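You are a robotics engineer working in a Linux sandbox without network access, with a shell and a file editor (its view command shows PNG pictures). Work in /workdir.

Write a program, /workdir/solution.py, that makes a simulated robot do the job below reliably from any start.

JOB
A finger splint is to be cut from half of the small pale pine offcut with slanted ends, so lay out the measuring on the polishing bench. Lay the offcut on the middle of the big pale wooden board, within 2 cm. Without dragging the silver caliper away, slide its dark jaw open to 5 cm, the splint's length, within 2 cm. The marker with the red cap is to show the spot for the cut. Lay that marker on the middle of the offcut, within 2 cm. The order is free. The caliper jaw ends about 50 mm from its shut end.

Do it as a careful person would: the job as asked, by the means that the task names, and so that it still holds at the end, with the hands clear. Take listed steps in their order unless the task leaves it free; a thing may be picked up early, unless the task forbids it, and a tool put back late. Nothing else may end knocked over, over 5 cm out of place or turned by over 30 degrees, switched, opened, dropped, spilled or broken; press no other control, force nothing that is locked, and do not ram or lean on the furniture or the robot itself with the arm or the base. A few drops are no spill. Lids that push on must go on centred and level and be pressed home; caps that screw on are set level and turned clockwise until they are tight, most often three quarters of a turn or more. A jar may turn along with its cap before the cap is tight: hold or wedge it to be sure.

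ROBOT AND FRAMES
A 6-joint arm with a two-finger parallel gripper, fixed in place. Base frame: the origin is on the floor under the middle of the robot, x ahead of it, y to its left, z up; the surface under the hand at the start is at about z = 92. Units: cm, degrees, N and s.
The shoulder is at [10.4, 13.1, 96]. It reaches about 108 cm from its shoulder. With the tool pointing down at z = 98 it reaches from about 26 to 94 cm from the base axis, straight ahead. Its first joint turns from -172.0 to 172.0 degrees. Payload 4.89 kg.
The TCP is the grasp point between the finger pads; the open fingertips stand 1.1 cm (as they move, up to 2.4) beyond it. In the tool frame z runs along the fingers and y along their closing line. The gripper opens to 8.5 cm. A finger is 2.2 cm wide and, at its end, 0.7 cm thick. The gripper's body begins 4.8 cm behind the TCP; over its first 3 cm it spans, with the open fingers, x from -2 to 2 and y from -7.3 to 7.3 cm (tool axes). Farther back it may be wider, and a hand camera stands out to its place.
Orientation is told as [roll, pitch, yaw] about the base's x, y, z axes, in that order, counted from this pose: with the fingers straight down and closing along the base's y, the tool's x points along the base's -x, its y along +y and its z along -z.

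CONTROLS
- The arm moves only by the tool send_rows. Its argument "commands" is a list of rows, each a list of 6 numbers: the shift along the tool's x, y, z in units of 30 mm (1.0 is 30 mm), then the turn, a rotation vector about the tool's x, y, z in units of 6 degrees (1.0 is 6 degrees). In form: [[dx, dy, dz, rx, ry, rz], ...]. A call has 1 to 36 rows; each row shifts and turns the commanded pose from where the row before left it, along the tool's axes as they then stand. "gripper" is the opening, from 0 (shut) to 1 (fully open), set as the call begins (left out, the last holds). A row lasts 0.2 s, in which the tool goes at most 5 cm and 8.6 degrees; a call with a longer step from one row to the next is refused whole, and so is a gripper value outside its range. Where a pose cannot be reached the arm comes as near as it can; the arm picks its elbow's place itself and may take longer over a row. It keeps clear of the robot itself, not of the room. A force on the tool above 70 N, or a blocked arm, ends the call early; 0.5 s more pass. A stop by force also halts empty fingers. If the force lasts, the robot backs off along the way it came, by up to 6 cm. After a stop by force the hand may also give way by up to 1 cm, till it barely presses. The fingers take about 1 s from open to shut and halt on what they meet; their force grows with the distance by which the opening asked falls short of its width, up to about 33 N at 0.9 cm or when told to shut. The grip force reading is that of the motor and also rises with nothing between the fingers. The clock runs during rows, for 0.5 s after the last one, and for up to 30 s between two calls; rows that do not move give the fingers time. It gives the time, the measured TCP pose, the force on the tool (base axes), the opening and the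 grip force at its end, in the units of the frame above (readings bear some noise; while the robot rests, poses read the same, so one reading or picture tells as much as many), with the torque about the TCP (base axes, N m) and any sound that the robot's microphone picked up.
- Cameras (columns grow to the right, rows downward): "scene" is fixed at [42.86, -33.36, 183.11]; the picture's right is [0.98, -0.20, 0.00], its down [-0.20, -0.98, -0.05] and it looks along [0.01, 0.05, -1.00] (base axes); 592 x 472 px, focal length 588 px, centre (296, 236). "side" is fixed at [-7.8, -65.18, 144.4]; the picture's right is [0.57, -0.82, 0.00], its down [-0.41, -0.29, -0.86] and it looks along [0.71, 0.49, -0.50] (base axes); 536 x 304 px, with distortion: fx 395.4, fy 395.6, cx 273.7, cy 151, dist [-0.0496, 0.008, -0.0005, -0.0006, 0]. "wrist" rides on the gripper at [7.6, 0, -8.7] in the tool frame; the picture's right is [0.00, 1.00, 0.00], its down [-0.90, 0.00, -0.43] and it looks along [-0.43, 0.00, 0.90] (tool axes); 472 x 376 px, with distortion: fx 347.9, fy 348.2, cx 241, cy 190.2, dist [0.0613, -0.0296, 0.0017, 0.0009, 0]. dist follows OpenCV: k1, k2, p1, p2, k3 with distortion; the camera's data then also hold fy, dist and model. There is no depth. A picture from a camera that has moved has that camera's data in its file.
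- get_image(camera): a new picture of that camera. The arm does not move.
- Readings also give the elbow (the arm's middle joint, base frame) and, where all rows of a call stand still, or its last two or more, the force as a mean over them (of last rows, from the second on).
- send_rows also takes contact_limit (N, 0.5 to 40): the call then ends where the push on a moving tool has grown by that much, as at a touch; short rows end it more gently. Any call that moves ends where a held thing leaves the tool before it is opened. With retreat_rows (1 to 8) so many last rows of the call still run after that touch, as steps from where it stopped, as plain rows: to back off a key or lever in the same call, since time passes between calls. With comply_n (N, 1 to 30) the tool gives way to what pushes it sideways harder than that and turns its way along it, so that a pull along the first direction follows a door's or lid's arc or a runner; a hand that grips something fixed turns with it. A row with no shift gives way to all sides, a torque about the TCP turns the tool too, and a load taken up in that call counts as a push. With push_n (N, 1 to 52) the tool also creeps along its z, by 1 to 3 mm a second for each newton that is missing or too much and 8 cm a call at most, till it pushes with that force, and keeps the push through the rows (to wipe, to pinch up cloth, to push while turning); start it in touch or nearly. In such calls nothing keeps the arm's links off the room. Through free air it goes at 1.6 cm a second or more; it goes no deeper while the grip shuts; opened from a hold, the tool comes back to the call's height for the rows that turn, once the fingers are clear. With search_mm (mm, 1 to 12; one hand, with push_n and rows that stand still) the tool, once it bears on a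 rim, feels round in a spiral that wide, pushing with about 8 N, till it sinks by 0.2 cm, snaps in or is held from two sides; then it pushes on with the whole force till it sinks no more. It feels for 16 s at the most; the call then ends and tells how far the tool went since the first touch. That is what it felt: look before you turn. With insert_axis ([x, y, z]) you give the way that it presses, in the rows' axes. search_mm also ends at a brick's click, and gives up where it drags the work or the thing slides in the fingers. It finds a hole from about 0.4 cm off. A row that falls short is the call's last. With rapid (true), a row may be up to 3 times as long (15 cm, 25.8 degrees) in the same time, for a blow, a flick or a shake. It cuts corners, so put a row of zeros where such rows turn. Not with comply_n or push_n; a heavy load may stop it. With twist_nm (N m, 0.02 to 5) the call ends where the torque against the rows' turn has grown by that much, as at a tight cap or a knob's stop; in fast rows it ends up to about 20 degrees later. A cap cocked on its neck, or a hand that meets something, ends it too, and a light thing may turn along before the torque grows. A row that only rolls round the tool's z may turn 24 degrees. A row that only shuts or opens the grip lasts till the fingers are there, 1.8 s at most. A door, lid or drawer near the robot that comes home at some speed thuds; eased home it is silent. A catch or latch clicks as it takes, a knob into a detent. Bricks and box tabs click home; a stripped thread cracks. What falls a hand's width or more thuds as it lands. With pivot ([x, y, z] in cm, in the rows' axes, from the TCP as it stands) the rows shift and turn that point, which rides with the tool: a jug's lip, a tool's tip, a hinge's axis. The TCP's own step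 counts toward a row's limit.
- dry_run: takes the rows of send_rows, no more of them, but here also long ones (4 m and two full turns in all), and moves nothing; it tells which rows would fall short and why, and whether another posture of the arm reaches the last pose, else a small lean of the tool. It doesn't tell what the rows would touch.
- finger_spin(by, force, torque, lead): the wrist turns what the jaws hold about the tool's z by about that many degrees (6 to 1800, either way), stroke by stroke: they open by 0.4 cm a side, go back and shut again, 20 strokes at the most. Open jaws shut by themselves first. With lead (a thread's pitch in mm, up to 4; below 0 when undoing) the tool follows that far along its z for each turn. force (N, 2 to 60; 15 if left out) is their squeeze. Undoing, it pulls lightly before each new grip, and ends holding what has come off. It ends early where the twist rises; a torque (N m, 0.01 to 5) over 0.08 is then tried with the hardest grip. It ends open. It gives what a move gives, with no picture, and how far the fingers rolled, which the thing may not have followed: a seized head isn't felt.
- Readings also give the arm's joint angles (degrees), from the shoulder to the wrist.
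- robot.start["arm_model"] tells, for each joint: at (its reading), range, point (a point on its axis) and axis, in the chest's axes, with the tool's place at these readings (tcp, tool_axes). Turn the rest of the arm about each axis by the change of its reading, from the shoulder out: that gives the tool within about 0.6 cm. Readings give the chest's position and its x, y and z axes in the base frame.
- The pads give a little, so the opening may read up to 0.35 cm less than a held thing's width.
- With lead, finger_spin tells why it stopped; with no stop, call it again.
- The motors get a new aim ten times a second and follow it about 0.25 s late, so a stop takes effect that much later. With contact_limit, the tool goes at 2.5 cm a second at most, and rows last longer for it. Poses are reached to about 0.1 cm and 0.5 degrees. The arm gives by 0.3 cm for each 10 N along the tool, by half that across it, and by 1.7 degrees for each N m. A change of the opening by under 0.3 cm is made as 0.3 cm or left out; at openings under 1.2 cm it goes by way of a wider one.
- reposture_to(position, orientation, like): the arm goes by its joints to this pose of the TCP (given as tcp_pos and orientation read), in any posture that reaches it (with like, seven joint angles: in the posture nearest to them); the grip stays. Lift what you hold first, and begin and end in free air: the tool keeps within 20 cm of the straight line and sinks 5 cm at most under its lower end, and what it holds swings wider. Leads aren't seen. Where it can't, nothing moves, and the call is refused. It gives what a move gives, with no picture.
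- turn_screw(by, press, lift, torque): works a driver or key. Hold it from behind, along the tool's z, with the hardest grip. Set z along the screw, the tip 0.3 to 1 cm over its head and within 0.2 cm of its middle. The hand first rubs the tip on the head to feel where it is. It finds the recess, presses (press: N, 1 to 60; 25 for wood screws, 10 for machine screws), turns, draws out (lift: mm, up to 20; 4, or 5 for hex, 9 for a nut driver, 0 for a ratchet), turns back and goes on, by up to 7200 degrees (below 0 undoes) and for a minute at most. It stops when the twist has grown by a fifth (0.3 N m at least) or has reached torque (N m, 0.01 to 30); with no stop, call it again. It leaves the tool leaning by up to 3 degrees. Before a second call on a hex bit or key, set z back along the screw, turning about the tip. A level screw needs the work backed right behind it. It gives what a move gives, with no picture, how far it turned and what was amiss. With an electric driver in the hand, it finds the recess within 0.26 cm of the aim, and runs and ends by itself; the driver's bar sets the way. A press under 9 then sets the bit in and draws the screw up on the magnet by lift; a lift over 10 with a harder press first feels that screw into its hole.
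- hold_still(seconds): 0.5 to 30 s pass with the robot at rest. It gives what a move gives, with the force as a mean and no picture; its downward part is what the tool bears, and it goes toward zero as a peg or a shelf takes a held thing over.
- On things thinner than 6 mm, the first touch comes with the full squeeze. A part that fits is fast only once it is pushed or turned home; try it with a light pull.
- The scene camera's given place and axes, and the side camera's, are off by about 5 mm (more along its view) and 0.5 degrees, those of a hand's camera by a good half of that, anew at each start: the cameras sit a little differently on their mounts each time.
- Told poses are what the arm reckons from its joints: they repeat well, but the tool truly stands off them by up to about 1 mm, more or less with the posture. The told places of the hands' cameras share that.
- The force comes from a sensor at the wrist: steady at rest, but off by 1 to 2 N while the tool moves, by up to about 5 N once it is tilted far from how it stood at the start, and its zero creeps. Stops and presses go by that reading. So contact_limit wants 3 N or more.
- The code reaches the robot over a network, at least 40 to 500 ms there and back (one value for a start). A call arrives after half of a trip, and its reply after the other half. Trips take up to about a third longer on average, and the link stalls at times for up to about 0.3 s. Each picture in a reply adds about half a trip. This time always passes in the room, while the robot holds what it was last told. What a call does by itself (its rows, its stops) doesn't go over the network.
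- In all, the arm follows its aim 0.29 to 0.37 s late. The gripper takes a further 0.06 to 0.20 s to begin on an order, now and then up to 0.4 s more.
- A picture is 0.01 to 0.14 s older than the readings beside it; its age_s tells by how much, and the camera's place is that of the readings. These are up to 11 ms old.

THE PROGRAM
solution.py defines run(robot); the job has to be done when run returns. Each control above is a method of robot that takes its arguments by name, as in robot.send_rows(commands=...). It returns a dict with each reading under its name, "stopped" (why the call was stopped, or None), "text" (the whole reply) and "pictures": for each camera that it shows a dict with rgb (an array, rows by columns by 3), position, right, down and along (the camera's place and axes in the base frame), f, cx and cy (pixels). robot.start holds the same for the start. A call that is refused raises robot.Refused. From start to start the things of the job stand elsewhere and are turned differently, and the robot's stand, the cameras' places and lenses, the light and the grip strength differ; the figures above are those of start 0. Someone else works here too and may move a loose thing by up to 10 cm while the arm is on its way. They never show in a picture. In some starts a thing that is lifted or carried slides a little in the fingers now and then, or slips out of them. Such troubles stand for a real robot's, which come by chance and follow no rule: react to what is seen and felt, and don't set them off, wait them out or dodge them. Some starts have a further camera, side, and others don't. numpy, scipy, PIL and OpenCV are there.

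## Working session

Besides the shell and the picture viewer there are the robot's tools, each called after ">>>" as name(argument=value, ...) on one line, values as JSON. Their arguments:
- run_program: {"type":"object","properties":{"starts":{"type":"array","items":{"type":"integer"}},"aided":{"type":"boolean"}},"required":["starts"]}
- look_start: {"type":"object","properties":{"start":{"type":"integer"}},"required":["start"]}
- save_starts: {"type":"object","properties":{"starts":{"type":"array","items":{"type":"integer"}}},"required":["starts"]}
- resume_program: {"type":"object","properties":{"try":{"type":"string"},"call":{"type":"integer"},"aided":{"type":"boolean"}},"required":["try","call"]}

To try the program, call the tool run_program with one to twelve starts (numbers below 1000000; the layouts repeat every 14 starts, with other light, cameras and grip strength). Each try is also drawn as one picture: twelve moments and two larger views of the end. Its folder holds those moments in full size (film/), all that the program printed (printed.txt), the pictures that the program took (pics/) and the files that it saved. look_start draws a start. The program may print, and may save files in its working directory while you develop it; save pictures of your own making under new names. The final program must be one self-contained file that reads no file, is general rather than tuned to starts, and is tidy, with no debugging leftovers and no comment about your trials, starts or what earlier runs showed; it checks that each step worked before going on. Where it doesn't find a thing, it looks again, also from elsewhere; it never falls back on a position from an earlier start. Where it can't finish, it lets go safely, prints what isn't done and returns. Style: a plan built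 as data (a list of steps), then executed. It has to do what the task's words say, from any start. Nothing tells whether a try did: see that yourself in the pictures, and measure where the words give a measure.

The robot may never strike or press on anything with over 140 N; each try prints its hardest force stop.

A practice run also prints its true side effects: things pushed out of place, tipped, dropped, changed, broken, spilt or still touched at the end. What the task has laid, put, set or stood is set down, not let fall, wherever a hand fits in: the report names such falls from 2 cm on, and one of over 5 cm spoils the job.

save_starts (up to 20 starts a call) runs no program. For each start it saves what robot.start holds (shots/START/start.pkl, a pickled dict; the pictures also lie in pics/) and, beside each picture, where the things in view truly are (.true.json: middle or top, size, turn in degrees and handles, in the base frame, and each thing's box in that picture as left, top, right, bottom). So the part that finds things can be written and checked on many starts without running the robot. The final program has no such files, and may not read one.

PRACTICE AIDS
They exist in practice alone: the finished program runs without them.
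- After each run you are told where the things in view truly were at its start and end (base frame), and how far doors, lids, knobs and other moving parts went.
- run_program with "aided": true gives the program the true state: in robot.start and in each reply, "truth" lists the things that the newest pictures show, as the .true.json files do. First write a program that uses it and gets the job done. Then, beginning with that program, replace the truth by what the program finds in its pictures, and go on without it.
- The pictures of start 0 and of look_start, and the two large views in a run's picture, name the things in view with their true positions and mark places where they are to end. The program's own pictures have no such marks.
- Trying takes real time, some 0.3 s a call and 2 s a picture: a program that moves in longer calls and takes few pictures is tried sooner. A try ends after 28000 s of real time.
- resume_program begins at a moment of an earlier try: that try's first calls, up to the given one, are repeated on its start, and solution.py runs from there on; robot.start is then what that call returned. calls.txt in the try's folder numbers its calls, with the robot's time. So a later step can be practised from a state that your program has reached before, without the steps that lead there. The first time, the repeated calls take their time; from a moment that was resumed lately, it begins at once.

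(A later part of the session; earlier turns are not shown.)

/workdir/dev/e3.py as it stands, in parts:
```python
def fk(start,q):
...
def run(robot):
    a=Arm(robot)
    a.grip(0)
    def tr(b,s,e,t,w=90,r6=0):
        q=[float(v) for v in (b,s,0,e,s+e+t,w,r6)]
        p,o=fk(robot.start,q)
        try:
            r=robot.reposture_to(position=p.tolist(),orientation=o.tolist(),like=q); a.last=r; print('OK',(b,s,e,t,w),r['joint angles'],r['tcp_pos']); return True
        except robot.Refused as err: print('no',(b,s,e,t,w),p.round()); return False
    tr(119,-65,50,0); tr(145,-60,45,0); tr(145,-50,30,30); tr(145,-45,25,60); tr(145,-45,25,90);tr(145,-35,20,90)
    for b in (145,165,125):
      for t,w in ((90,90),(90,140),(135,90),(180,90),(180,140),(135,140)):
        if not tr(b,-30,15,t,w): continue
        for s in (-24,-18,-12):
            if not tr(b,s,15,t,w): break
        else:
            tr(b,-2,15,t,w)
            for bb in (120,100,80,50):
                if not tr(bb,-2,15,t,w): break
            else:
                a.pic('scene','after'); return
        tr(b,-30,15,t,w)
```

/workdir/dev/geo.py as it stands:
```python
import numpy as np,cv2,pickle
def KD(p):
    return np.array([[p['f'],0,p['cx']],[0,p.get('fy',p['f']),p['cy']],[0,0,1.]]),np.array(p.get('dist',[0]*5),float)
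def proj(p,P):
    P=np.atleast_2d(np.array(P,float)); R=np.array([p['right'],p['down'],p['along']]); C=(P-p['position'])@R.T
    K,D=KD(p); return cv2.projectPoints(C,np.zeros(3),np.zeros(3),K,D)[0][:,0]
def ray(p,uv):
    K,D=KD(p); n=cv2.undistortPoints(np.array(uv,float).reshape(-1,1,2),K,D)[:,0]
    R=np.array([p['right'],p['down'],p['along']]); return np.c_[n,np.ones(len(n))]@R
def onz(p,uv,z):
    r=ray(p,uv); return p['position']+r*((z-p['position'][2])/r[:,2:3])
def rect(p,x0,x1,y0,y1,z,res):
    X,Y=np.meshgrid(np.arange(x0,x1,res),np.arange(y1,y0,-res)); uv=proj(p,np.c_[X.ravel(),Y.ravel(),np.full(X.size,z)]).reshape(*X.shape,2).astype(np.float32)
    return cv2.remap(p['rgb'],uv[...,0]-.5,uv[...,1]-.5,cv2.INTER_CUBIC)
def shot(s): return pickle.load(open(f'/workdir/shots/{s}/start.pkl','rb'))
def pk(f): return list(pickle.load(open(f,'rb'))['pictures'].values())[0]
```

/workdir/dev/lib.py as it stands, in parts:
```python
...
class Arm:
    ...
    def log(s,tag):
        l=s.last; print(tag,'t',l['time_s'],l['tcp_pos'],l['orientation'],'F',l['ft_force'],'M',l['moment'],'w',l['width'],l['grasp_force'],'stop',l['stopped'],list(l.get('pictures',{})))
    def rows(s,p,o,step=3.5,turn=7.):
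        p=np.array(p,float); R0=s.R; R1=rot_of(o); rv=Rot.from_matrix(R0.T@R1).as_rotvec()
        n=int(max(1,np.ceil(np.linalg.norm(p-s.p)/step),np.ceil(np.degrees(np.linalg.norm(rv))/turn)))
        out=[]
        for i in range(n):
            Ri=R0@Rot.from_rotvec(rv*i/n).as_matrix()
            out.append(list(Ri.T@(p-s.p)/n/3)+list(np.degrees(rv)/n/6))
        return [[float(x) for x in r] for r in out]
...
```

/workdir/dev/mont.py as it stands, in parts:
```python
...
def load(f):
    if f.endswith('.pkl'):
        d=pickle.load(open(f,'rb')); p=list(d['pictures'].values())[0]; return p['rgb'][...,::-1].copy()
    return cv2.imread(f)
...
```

```bash
cd /workdir; cat $(ls -d runs/*_start11 | tail -1)/printed.txt | cut -c1-150 | head -70
```

```text
grip t 1.8 [20.04, -52.33, 109.54] [-0.1, 0.0, 0.0] F [0.0, 0.2, -0.1] M [-0.02, 0.0, 0.0] w 0.0 24.5 stop None []
OK (119, -65, 50, 0, 90) [119.0, -65.1, 0.0, 50.2, -15.0, 90.0, 0.2] [13.01, -40.29, 127.61]
OK (145, -60, 45, 0, 90) [145.0, -60.0, 0.0, 44.8, -14.9, 89.8, -0.1] [28.62, -32.24, 130.92]
OK (145, -50, 30, 30, 90) [145.0, -49.9, 0.0, 29.9, 9.9, 90.0, 0.0] [18.93, -25.45, 144.21]
OK (145, -45, 25, 60, 90) [145.0, -44.6, 0.0, 24.4, 39.5, 90.0, 0.0] [12.61, -21.01, 159.44]
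OK (145, -45, 25, 90, 90) [144.9, -44.7, 0.0, 24.3, 69.4, 89.9, 0.2] [14.06, -22.08, 172.86]
OK (145, -35, 20, 90, 90) [145.0, -34.5, 0.0, 18.9, 74.1, 90.0, 0.2] [6.84, -16.9, 178.67]
OK (145, -30, 15, 90, 90) [145.0, -29.6, 0.0, 14.1, 74.4, 90.0, 0.2] [4.28, -15.15, 180.65]
OK (145, -24, 15, 90, 90) [144.9, -23.6, 0.0, 14.2, 80.3, 90.0, 0.2] [-2.31, -10.56, 183.5]
OK (145, -18, 15, 90, 90) [144.9, -17.5, 0.0, 13.9, 86.1, 89.9, 0.2] [-9.09, -5.85, 185.53]
OK (145, -12, 15, 90, 90) [145.2, -11.7, 0.0, 14.2, 92.3, 90.2, 0.2] [-15.83, -1.03, 186.7]
no (145, -2, 15, 90, 90) [-27.   7. 187.]
no (120, -2, 15, 90, 90) [-21.  21. 187.]
OK (145, -30, 15, 90, 90) [144.9, -29.9, 0.0, 14.7, 74.9, 89.9, 0.2] [4.26, -15.2, 180.7]
OK (145, -30, 15, 90, 140) [145.3, -30.1, 0.0, 15.0, 74.9, 139.9, 0.1] [21.98, -4.86, 180.61]
OK (145, -24, 15, 90, 140) [145.0, -23.9, 0.0, 14.7, 80.6, 140.0, 0.3] [15.44, -0.32, 183.5]
OK (145, -18, 15, 90, 140) [145.0, -18.1, 0.0, 15.0, 86.8, 140.0, 0.3] [8.69, 4.41, 185.5]
OK (145, -12, 15, 90, 140) [145.2, -12.0, 0.0, 15.0, 92.9, 140.2, 0.2] [1.76, 9.27, 186.7]
no (145, -2, 15, 90, 140) [-10.  17. 187.]
no (120, -2, 15, 90, 140) [ -1.  22. 187.]
OK (145, -30, 15, 90, 140) [144.9, -30.0, 0.0, 15.2, 75.1, 139.9, 0.1] [21.84, -4.87, 180.66]
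OK (145, -30, 15, 135, 90) [144.8, -29.6, 0.0, 14.2, 119.2, 90.0, 0.1] [15.67, -23.16, 194.87]
OK (145, -24, 15, 135, 90) [144.9, -23.8, 0.0, 14.3, 125.4, 89.9, 0.0] [9.33, -18.79, 197.72]
OK (145, -18, 15, 135, 90) [144.8, -17.9, 0.0, 14.7, 131.6, 89.8, 0.1] [2.51, -14.0, 199.75]
OK (145, -12, 15, 135, 90) [144.9, -11.9, 0.0, 14.5, 137.6, 89.9, 0.0] [-4.31, -9.19, 200.91]
no (145, -2, 15, 135, 90) [-16.  -1. 201.]
no (120, -2, 15, 135, 90) [-14.   8. 201.]
OK (145, -30, 15, 135, 90) [144.9, -29.8, 0.0, 14.5, 119.6, 89.9, 0.0] [15.77, -23.28, 194.86]
OK (145, -30, 15, 180, 90) [144.8, -30.2, 0.0, 15.4, 165.0, 90.1, 0.2] [32.15, -34.75, 194.84]
OK (145, -24, 15, 180, 90) [144.9, -24.0, 0.0, 14.9, 170.8, 90.1, 0.1] [25.69, -30.15, 197.75]
OK (145, -18, 15, 180, 90) [144.7, -18.3, 0.0, 15.5, 177.2, 90.1, 0.4] [18.92, -25.47, 199.7]
OK (145, -12, 15, 180, 90) [144.6, -12.3, 0.0, 15.3, 183.0, 90.1, 0.5] [12.07, -20.7, 200.87]
no (145, -2, 15, 180, 90) [  1. -13. 201.]
no (120, -2, 15, 180, 90) [ -4.  -9. 201.]
OK (145, -30, 15, 180, 90) [145.0, -30.2, 0.0, 15.4, 165.2, 90.0, 0.0] [32.23, -34.7, 194.82]
OK (145, -30, 15, 180, 140) [145.1, -30.4, 0.0, 16.0, 166.0, 139.6, -0.5] [42.84, -19.56, 186.21]
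OK (145, -24, 15, 180, 140) [145.1, -24.3, 0.0, 15.7, 172.1, 139.8, -0.6] [36.42, -15.03, 189.04]
OK (145, -18, 15, 180, 140) [145.1, -18.0, 0.0, 15.1, 177.7, 139.8, -0.6] [29.68, -10.31, 191.08]
OK (145, -12, 15, 180, 140) [145.3, -12.0, 0.0, 15.2, 184.0, 139.7, -0.9] [22.78, -5.46, 192.21]
no (145, -2, 15, 180, 140) [ 11.   3. 192.]
no (120, -2, 15, 180, 140) [ 12.   0. 192.]
OK (145, -30, 15, 180, 140) [145.0, -30.3, 0.0, 15.7, 165.2, 139.9, 0.1] [42.81, -19.49, 186.22]
OK (145, -30, 15, 135, 140) [145.0, -30.1, 0.0, 15.3, 120.5, 140.0, 0.0] [31.46, -11.55, 188.74]
OK (145, -24, 15, 135, 140) [144.9, -24.5, 0.0, 15.8, 126.6, 140.0, 0.2] [25.01, -7.09, 191.54]
OK (145, -18, 15, 135, 140) [145.0, -18.1, 0.0, 15.0, 132.1, 140.0, -0.1] [18.26, -2.29, 193.63]
OK (145, -12, 15, 135, 140) [145.0, -11.9, 0.0, 15.0, 138.2, 140.0, -0.2] [11.24, 2.62, 194.82]
no (145, -2, 15, 135, 140) [ -0.  11. 195.]
no (120, -2, 15, 135, 140) [  5.  12. 195.]
OK (145, -30, 15, 135, 140) [145.1, -30.3, 0.0, 15.7, 120.4, 139.9, -0.2] [31.45, -11.57, 188.71]
OK (165, -30, 15, 90, 90) [164.9, -30.6, 0.0, 16.3, 76.0, 90.1, 0.1] [9.48, -14.78, 180.68]
OK (165, -24, 15, 90, 90) [164.9, -23.9, 0.0, 14.6, 80.6, 90.0, 0.1] [1.8, -12.73, 183.5]
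OK (165, -18, 15, 90, 90) [164.8, -17.8, 0.0, 14.4, 86.5, 89.8, 0.1] [-6.15, -10.65, 185.56]
OK (165, -12, 15, 90, 90) [165.1, -11.9, 0.0, 14.8, 92.8, 90.1, 0.1] [-14.29, -8.41, 186.68]
OK (165, -2, 15, 90, 90) [165.2, -2.0, 0.0, 14.9, 102.9, 90.3, 0.1] [-27.84, -4.81, 186.67]
no (120, -2, 15, 90, 90) [-21.  21. 187.]
OK (165, -30, 15, 90, 90) [165.0, -30.4, 0.0, 16.1, 75.6, 90.0, 0.1] [9.25, -14.72, 180.6]
OK (165, -30, 15, 90, 140) [165.0, -30.3, 0.0, 15.6, 75.4, 139.9, 0.0] [22.59, 0.85, 180.62]
OK (165, -24, 15, 90, 140) [165.1, -23.8, 0.0, 14.5, 80.6, 140.0, 0.2] [14.94, 2.96, 183.53]
OK (165, -18, 15, 90, 140) [165.0, -18.1, 0.0, 15.0, 86.8, 139.9, 0.1] [7.06, 5.03, 185.52]
OK (165, -12, 15, 90, 140) [165.4, -12.0, 0.0, 14.9, 92.8, 140.3, 0.1] [-0.98, 7.22, 186.69]
OK (165, -2, 15, 90, 140) [165.2, -1.9, 0.0, 14.6, 102.6, 140.2, 0.1] [-14.77, 10.86, 186.67]
no (120, -2, 15, 90, 140) [ -1.  22. 187.]
OK (165, -30, 15, 90, 140) [165.0, -30.2, 0.0, 15.5, 75.3, 139.9, 0.0] [22.57, 0.88, 180.65]
OK (165, -30, 15, 135, 90) [164.8, -30.0, 0.0, 14.9, 119.7, 90.1, 0.0] [23.11, -18.51, 194.81]
OK (165, -24, 15, 135, 90) [165.0, -24.1, 0.0, 15.1, 125.9, 90.0, -0.2] [15.5, -16.38, 197.68]
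OK (165, -18, 15, 135, 90) [164.9, -18.2, 0.0, 15.3, 132.1, 90.0, -0.1] [7.52, -14.3, 199.7]
OK (165, -12, 15, 135, 90) [164.8, -12.2, 0.0, 15.2, 138.0, 89.9, 0.0] [-0.56, -12.16, 200.87]
OK (165, -2, 15, 135, 90) [160.2, -3.3, 0.0, 16.1, 147.8, 86.7, 3.2] [-14.27, -8.41, 200.83]
no (120, -2, 15, 135, 90) [-14.   8. 201.]
OK (165, -30, 15, 135, 90) [164.9, -30.0, 0.0, 15.1, 120.0, 89.9, -0.1] [23.09, -18.47, 194.83]
```

```bash
cd /workdir; python3 - <<'E'
s=open('dev/e3.py').read()
s=s[:s.index('    for b in (145,165,125)')]+'''
    tr(145,-24,15,90); tr(145,-14,15,90); tr(145,-14,35,90)
    for b in (150,145,140,135,130,125,120,115):
        s=-14 if b>=140 else -14-(140-b)*.6
        if not tr(b,s,35,90): continue
        for t in np.arange(s+2,14,2.):
            if not tr(b,t,35,90):
                p,o=fk(robot.start,[b,12,0,35,47+90,90,0])
                print(robot.dry_run(commands=a.rows(p,o,2))['text'])
                break
        else:
            print('through',b); break
        tr(b,s-3,35,90)
'''
open('dev/e3.py','w').write(s)
E
cat dev/lib.py dev/e3.py > solution.py
```

```text
(no output)
```

>>> run_program(starts=[11], aided=true)

```text
start 11: the program ran to its end; ended at 21 s after 25 calls; force stops 0; side effects: none; picture: runs/012_start11/film.png
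truly, at the start (base frame, cm): split pine offcut middle [44.0, -15.8, 92.9], turned -90.0 degrees; bare maple board middle [50.0, -27.0, 92.9], turned 180.0 degrees; caliper jaw middle [52.7, -47.1, 93.0], slid to -0.0 (shut 0.0, open 13.0); marker middle [46.3, -39.6, 92.8], turned 177.0 degrees; felt bob middle [41.9, -59.0, 93.1], turned -94.0 degrees; hex nut middle [42.6, -62.9, 92.4], turned 59.0 degrees; slide caliper middle [46.0, -48.7, 92.2], turned 180.0 degrees; ball bearing middle [41.1, -71.5, 92.5], turned 7.0 degrees; sanding drum middle [54.6, -55.5, 92.7], turned 2.0 degrees; rag middle [57.7, -63.2, 93.3], its own corners [[64.5, -67.4, 93.4], [57.6, -67.2, 92.1], [54.7, -69.7, 92.1], [48.6, -57.9, 92.1]], 47% lying open
truly, at the end (base frame, cm): split pine offcut middle [44.0, -15.8, 92.9], turned -90.0 degrees; bare maple board middle [50.0, -27.0, 92.9], turned 180.0 degrees; caliper jaw middle [52.7, -47.1, 93.0], slid to -0.0 (shut 0.0, open 13.0); marker middle [46.3, -39.6, 92.8], turned 177.0 degrees
truly, parts that move: caliper jaw slides from 0 (shut) to 130 (open) mm: -0 at the start, -0 to -0 on the way, -0 at the end
grip t 1.8 [20.04, -52.33, 109.54] [-0.1, 0.0, 0.0] F [0.0, 0.2, -0.1] M [-0.02, 0.0, 0.0] w 0.0 24.5 stop None []
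OK (119, -65, 50, 0, 90) [119.0, -65.1, 0.0, 50.2, -15.0, 90.0, 0.2] [13.01, -40.29, 127.61]
OK (145, -60, 45, 0, 90) [145.0, -60.0, 0.0, 44.8, -14.9, 89.8, -0.1] [28.62, -32.24, 130.92]
OK (145, -50, 30, 30, 90) [145.0, -49.9, 0.0, 29.9, 9.9, 90.0, 0.0] [18.93, -25.45, 144.21]
OK (145, -45, 25, 60, 90) [145.0, -44.6, 0.0, 24.4, 39.5, 90.0, 0.0] [12.61, -21.01, 159.44]
OK (145, -45, 25, 90, 90) [144.9, -44.7, 0.0, 24.3, 69.4, 89.9, 0.2] [14.06, -22.08, 172.86]
OK (145, -35, 20, 90, 90) [145.0, -34.5, 0.0, 18.9, 74.1, 90.0, 0.2] [6.84, -16.9, 178.67]
OK (145, -24, 15, 90, 90) [145.0, -23.7, 0.0, 14.3, 80.4, 90.0, 0.2] [-2.27, -10.56, 183.51]
OK (145, -14, 15, 90, 90) [144.9, -13.7, 0.0, 14.1, 90.2, 89.9, 0.2] [-13.61, -2.65, 186.38]
OK (145, -14, 35, 90, 90) [144.5, -14.0, 0.0, 34.6, 110.5, 89.5, 0.2] [-24.57, 5.06, 183.84]
OK (150, -14, 35, 90, 90) [150.5, -13.7, 0.0, 34.6, 110.8, 90.6, 0.2] [-24.94, 2.43, 183.86]
OK (150, np.float64(-12.0), 35, 90, 90) [150.1, -12.0, 0.0, 34.9, 112.8, 90.1, 0.2] [-27.18, 3.7, 183.66]
OK (150, np.float64(-10.0), 35, 90, 90) [150.2, -9.8, 0.0, 34.6, 114.7, 90.3, 0.1] [-29.56, 5.05, 183.44]
OK (150, np.float64(-8.0), 35, 90, 90) [150.3, -7.9, 0.0, 34.8, 116.8, 90.3, 0.1] [-31.87, 6.37, 183.03]
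OK (150, np.float64(-6.0), 35, 90, 90) [149.9, -6.1, 0.0, 35.0, 118.8, 89.9, 0.1] [-34.21, 7.78, 182.52]
no (150, np.float64(-4.0), 35, 90, 90) [-37.   9. 182.]
would fall short: row 1, 2, 3, 4, 5, 6, 7, 8, 9, 10, 11, 12, 13 (row 1: the arm would meet the robot's body; short by 1.5 cm and 0.0 degrees; another posture of the arm reaches the last pose)
no (150, -17, 35, 90, 90) [-21.   0. 184.]
no (145, -14, 35, 90, 90) [-25.   5. 184.]
no (140, -14, 35, 90, 90) [-24.   8. 184.]
no (135, -17.0, 35, 90, 90) [-20.   7. 184.]
no (130, -20.0, 35, 90, 90) [-17.   7. 184.]
no (125, -23.0, 35, 90, 90) [-14.   5. 183.]
no (120, -26.0, 35, 90, 90) [-11.   3. 183.]
no (115, -29.0, 35, 90, 90) [ -9.   1. 182.]
```

```bash
cd /workdir; cat $(ls -d runs/*_start11 | tail -1)/printed.txt | sed 's/np.float64//' | grep -B1 -A1 -E "^no|through" | cut -c1-260 | head -50
```

```text
OK (150, (-6.0), 35, 90, 90) [149.9, -6.1, 0.0, 35.0, 118.8, 89.9, 0.1] [-34.21, 7.78, 182.52]
no (150, (-4.0), 35, 90, 90) [-37.   9. 182.]
would fall short: row 1, 2, 3, 4, 5, 6, 7, 8, 9, 10, 11, 12, 13 (row 1: the arm would meet the robot's body; short by 1.5 cm and 0.0 degrees; another posture of the arm reaches the last pose)
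no (150, -17, 35, 90, 90) [-21.   0. 184.]
no (145, -14, 35, 90, 90) [-25.   5. 184.]
no (140, -14, 35, 90, 90) [-24.   8. 184.]
no (135, -17.0, 35, 90, 90) [-20.   7. 184.]
no (130, -20.0, 35, 90, 90) [-17.   7. 184.]
no (125, -23.0, 35, 90, 90) [-14.   5. 183.]
no (120, -26.0, 35, 90, 90) [-11.   3. 183.]
no (115, -29.0, 35, 90, 90) [ -9.   1. 182.]
```

```bash
cd /workdir/dev; python3 - <<'E'
from geo import *
R='/workdir/runs/003_start0/'
def tile(f,cx,cy,hx,hy,z,res=.025):
    p=pk(R+f); im=rect(p,cx-hx,cx+hx,cy-hy,cy+hy,z,res)[...,::-1].copy()
    im=(255*(im/255.)**.7).astype(np.uint8)
    for k in range(-12,13):
        for j in range(-12,13):
            x=int((hx+k)/res);y=int((hy-j)/res)
            cv2.circle(im,(x,y),3 if k==0 or j==0 else 1,(0,0,255),-1)
    return im
top=np.hstack([tile(f,49,-20.8,4,7,93.9) for f in ('v13_off_wrist.pkl','v14_off_wrist.pkl','v15_off_wrist.pkl')]+[tile(f,55.1,-31.9,4,7,95.7) for f in ('v19_placed_wrist.pkl','v20_placed_wrist.pkl')])
bot=np.hstack([tile('v01_cal_wrist.pkl',54,-53,10,4,93.6),tile('v10_calopen_wrist.pkl',54,-53,10,4,92.4)])
b2=np.hstack([tile('v11_mk_wrist.pkl',49.2,-44.7,10,2,92.7),tile('v02_cal_wrist.pkl',54,-52,10,2,93.6)])
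cv2.imwrite('/tmp/a.png',np.vstack([top,bot,b2]))
E
```

```text
(no output)
```

View /tmp/a.png

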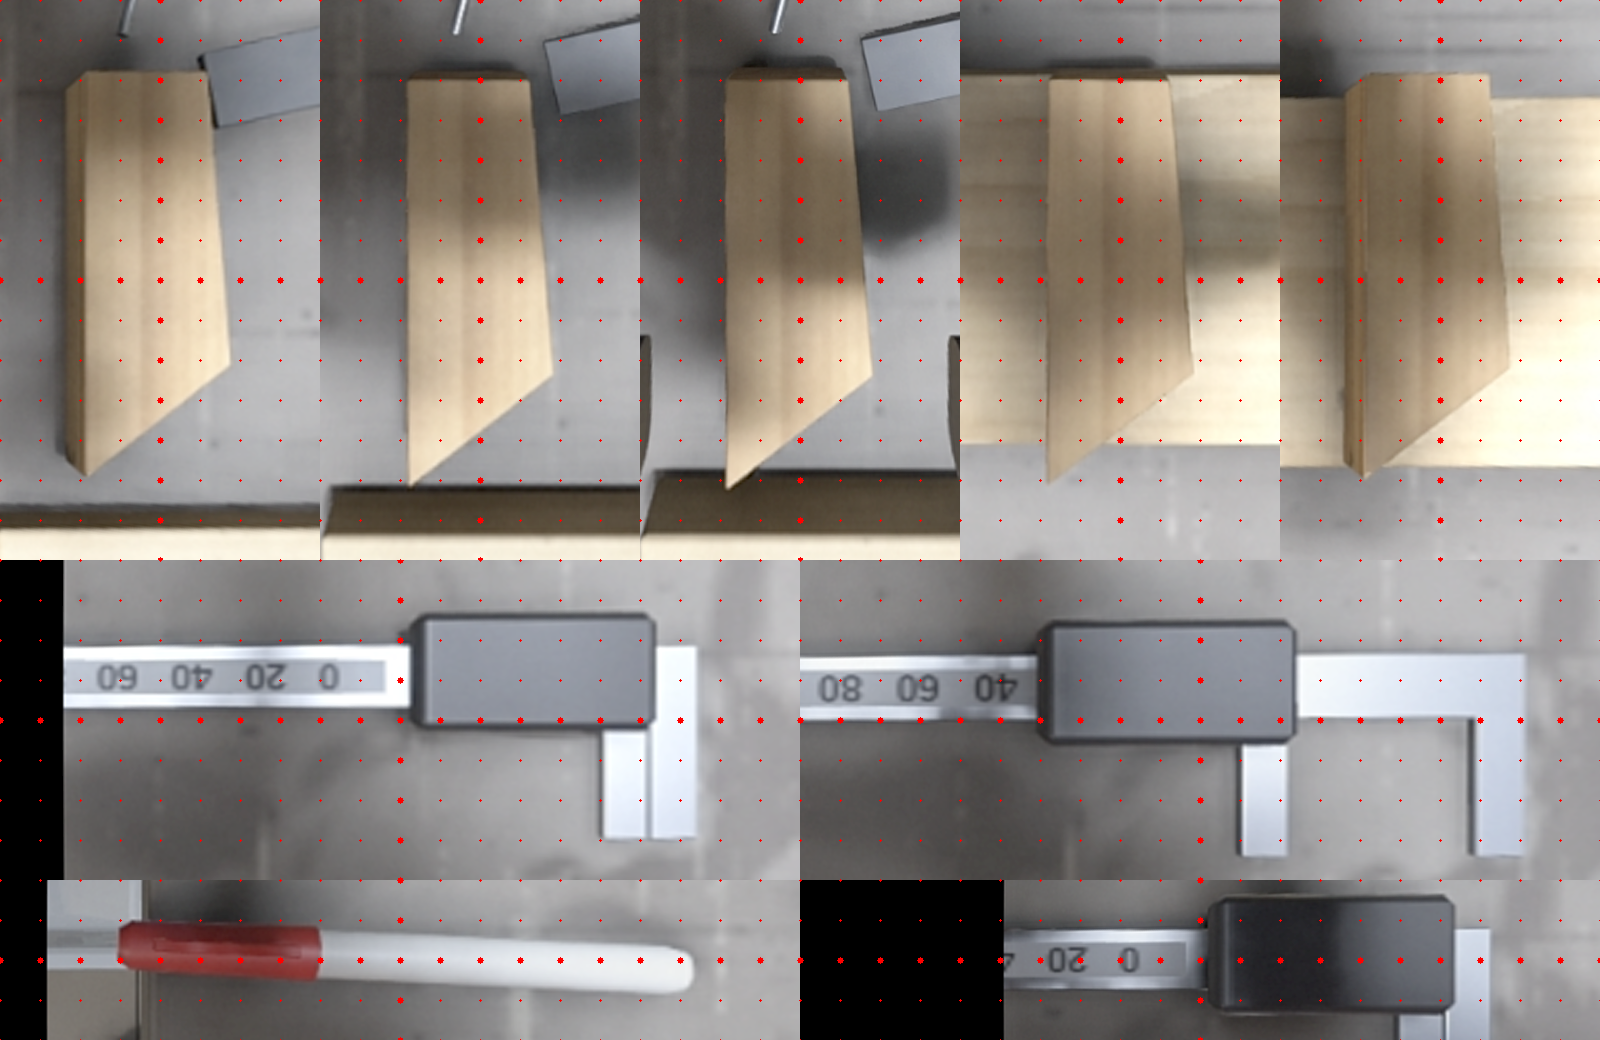

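```bash
cd /workdir/dev; cat >> geo.py <<'E'
import json,glob
def truth(s):
    th=[]
    for f in glob.glob(f'/workdir/shots/{s}/pics/*.true.json'): th+=json.load(open(f))['things']
    T={}
    for t in th:
        if t['name']=='bare maple board': T['board']=t
        if t['name']=='split pine offcut': T['offcut']=t
        if t['name']=='caliper jaw': T['jaw']=t
        if t['name']=='marker' and abs(abs(t['yaw'])-177)<2: T['marker']=t
    return T
ALL=sorted(int(f.split('/')[-2]) for f in glob.glob('/workdir/shots/*/start.pkl'))
E
python3 - <<'E'
from geo import *
tiles=[];rows=[]
for s in ALL:
    T=truth(s); b=T['board']['centre']; p=shot(s)['pictures']['scene']
    im=rect(p,b[0]-17,b[0]+15,b[1]-27,b[1]+20,93,.2); tiles.append(im[...,::-1])
    def col(P):
        uv=proj(p,[P])[0].astype(int)
        if not(3<uv[0]<588 and 3<uv[1]<468): return [np.nan]*3
        c=np.median(p['rgb'][uv[1]-2:uv[1]+3,uv[0]-2:uv[0]+3].reshape(-1,3),0); l=np.log(c+8)
        return [c.mean(),l[0]-l[1],l[1]-l[2]]
    m=np.array(T['marker']['centre']) if 'marker' in T else np.array([0,0,0])
    rows.append(col([b[0]+2,b[1]+8,92])+col([b[0],b[1],93.8])+col(np.array(T['offcut']['centre'])+[0,0,1])+col([b[0]+2.5,b[1]-20,93.7])+col([b[0]-4,b[1]+26,93.2]))
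r=np.array(rows); np.set_printoptions(precision=2,suppress=True,linewidth=200)
print('bench | board | offcut | slider | redblock'); print(np.nanpercentile(r,[0,5,50,95,100],axis=0))
while len(tiles)%13: tiles.append(np.zeros_like(tiles[0]))
cv2.imwrite('/tmp/a.png',np.vstack([np.hstack(tiles[i:i+13]) for i in range(0,len(tiles),13)]))
E
```

```text
bench | board | offcut | slider | redblock
[[ 47.    -0.09  -0.08 177.    -0.03   0.02  88.33  -0.03   0.    72.    -0.14  -0.17  46.67  -0.33  -0.19]
 [121.48  -0.04  -0.04 202.03  -0.01   0.04 132.88   0.06   0.17  78.83  -0.08  -0.12  98.67  -0.08  -0.12]
 [153.33   0.01   0.   237.33   0.02   0.12 200.67   0.12   0.21 111.33  -0.04  -0.08 135.33   0.39   0.18]
 [175.02   0.04   0.03 251.35   0.09   0.19 224.38   0.17   0.24 147.92   0.    -0.05 173.67   0.43   0.23]
 [187.67   0.05   0.04 253.67   0.13   0.21 229.33   0.21   0.26 186.33   0.04  -0.01 255.     0.5    0.25]]
```

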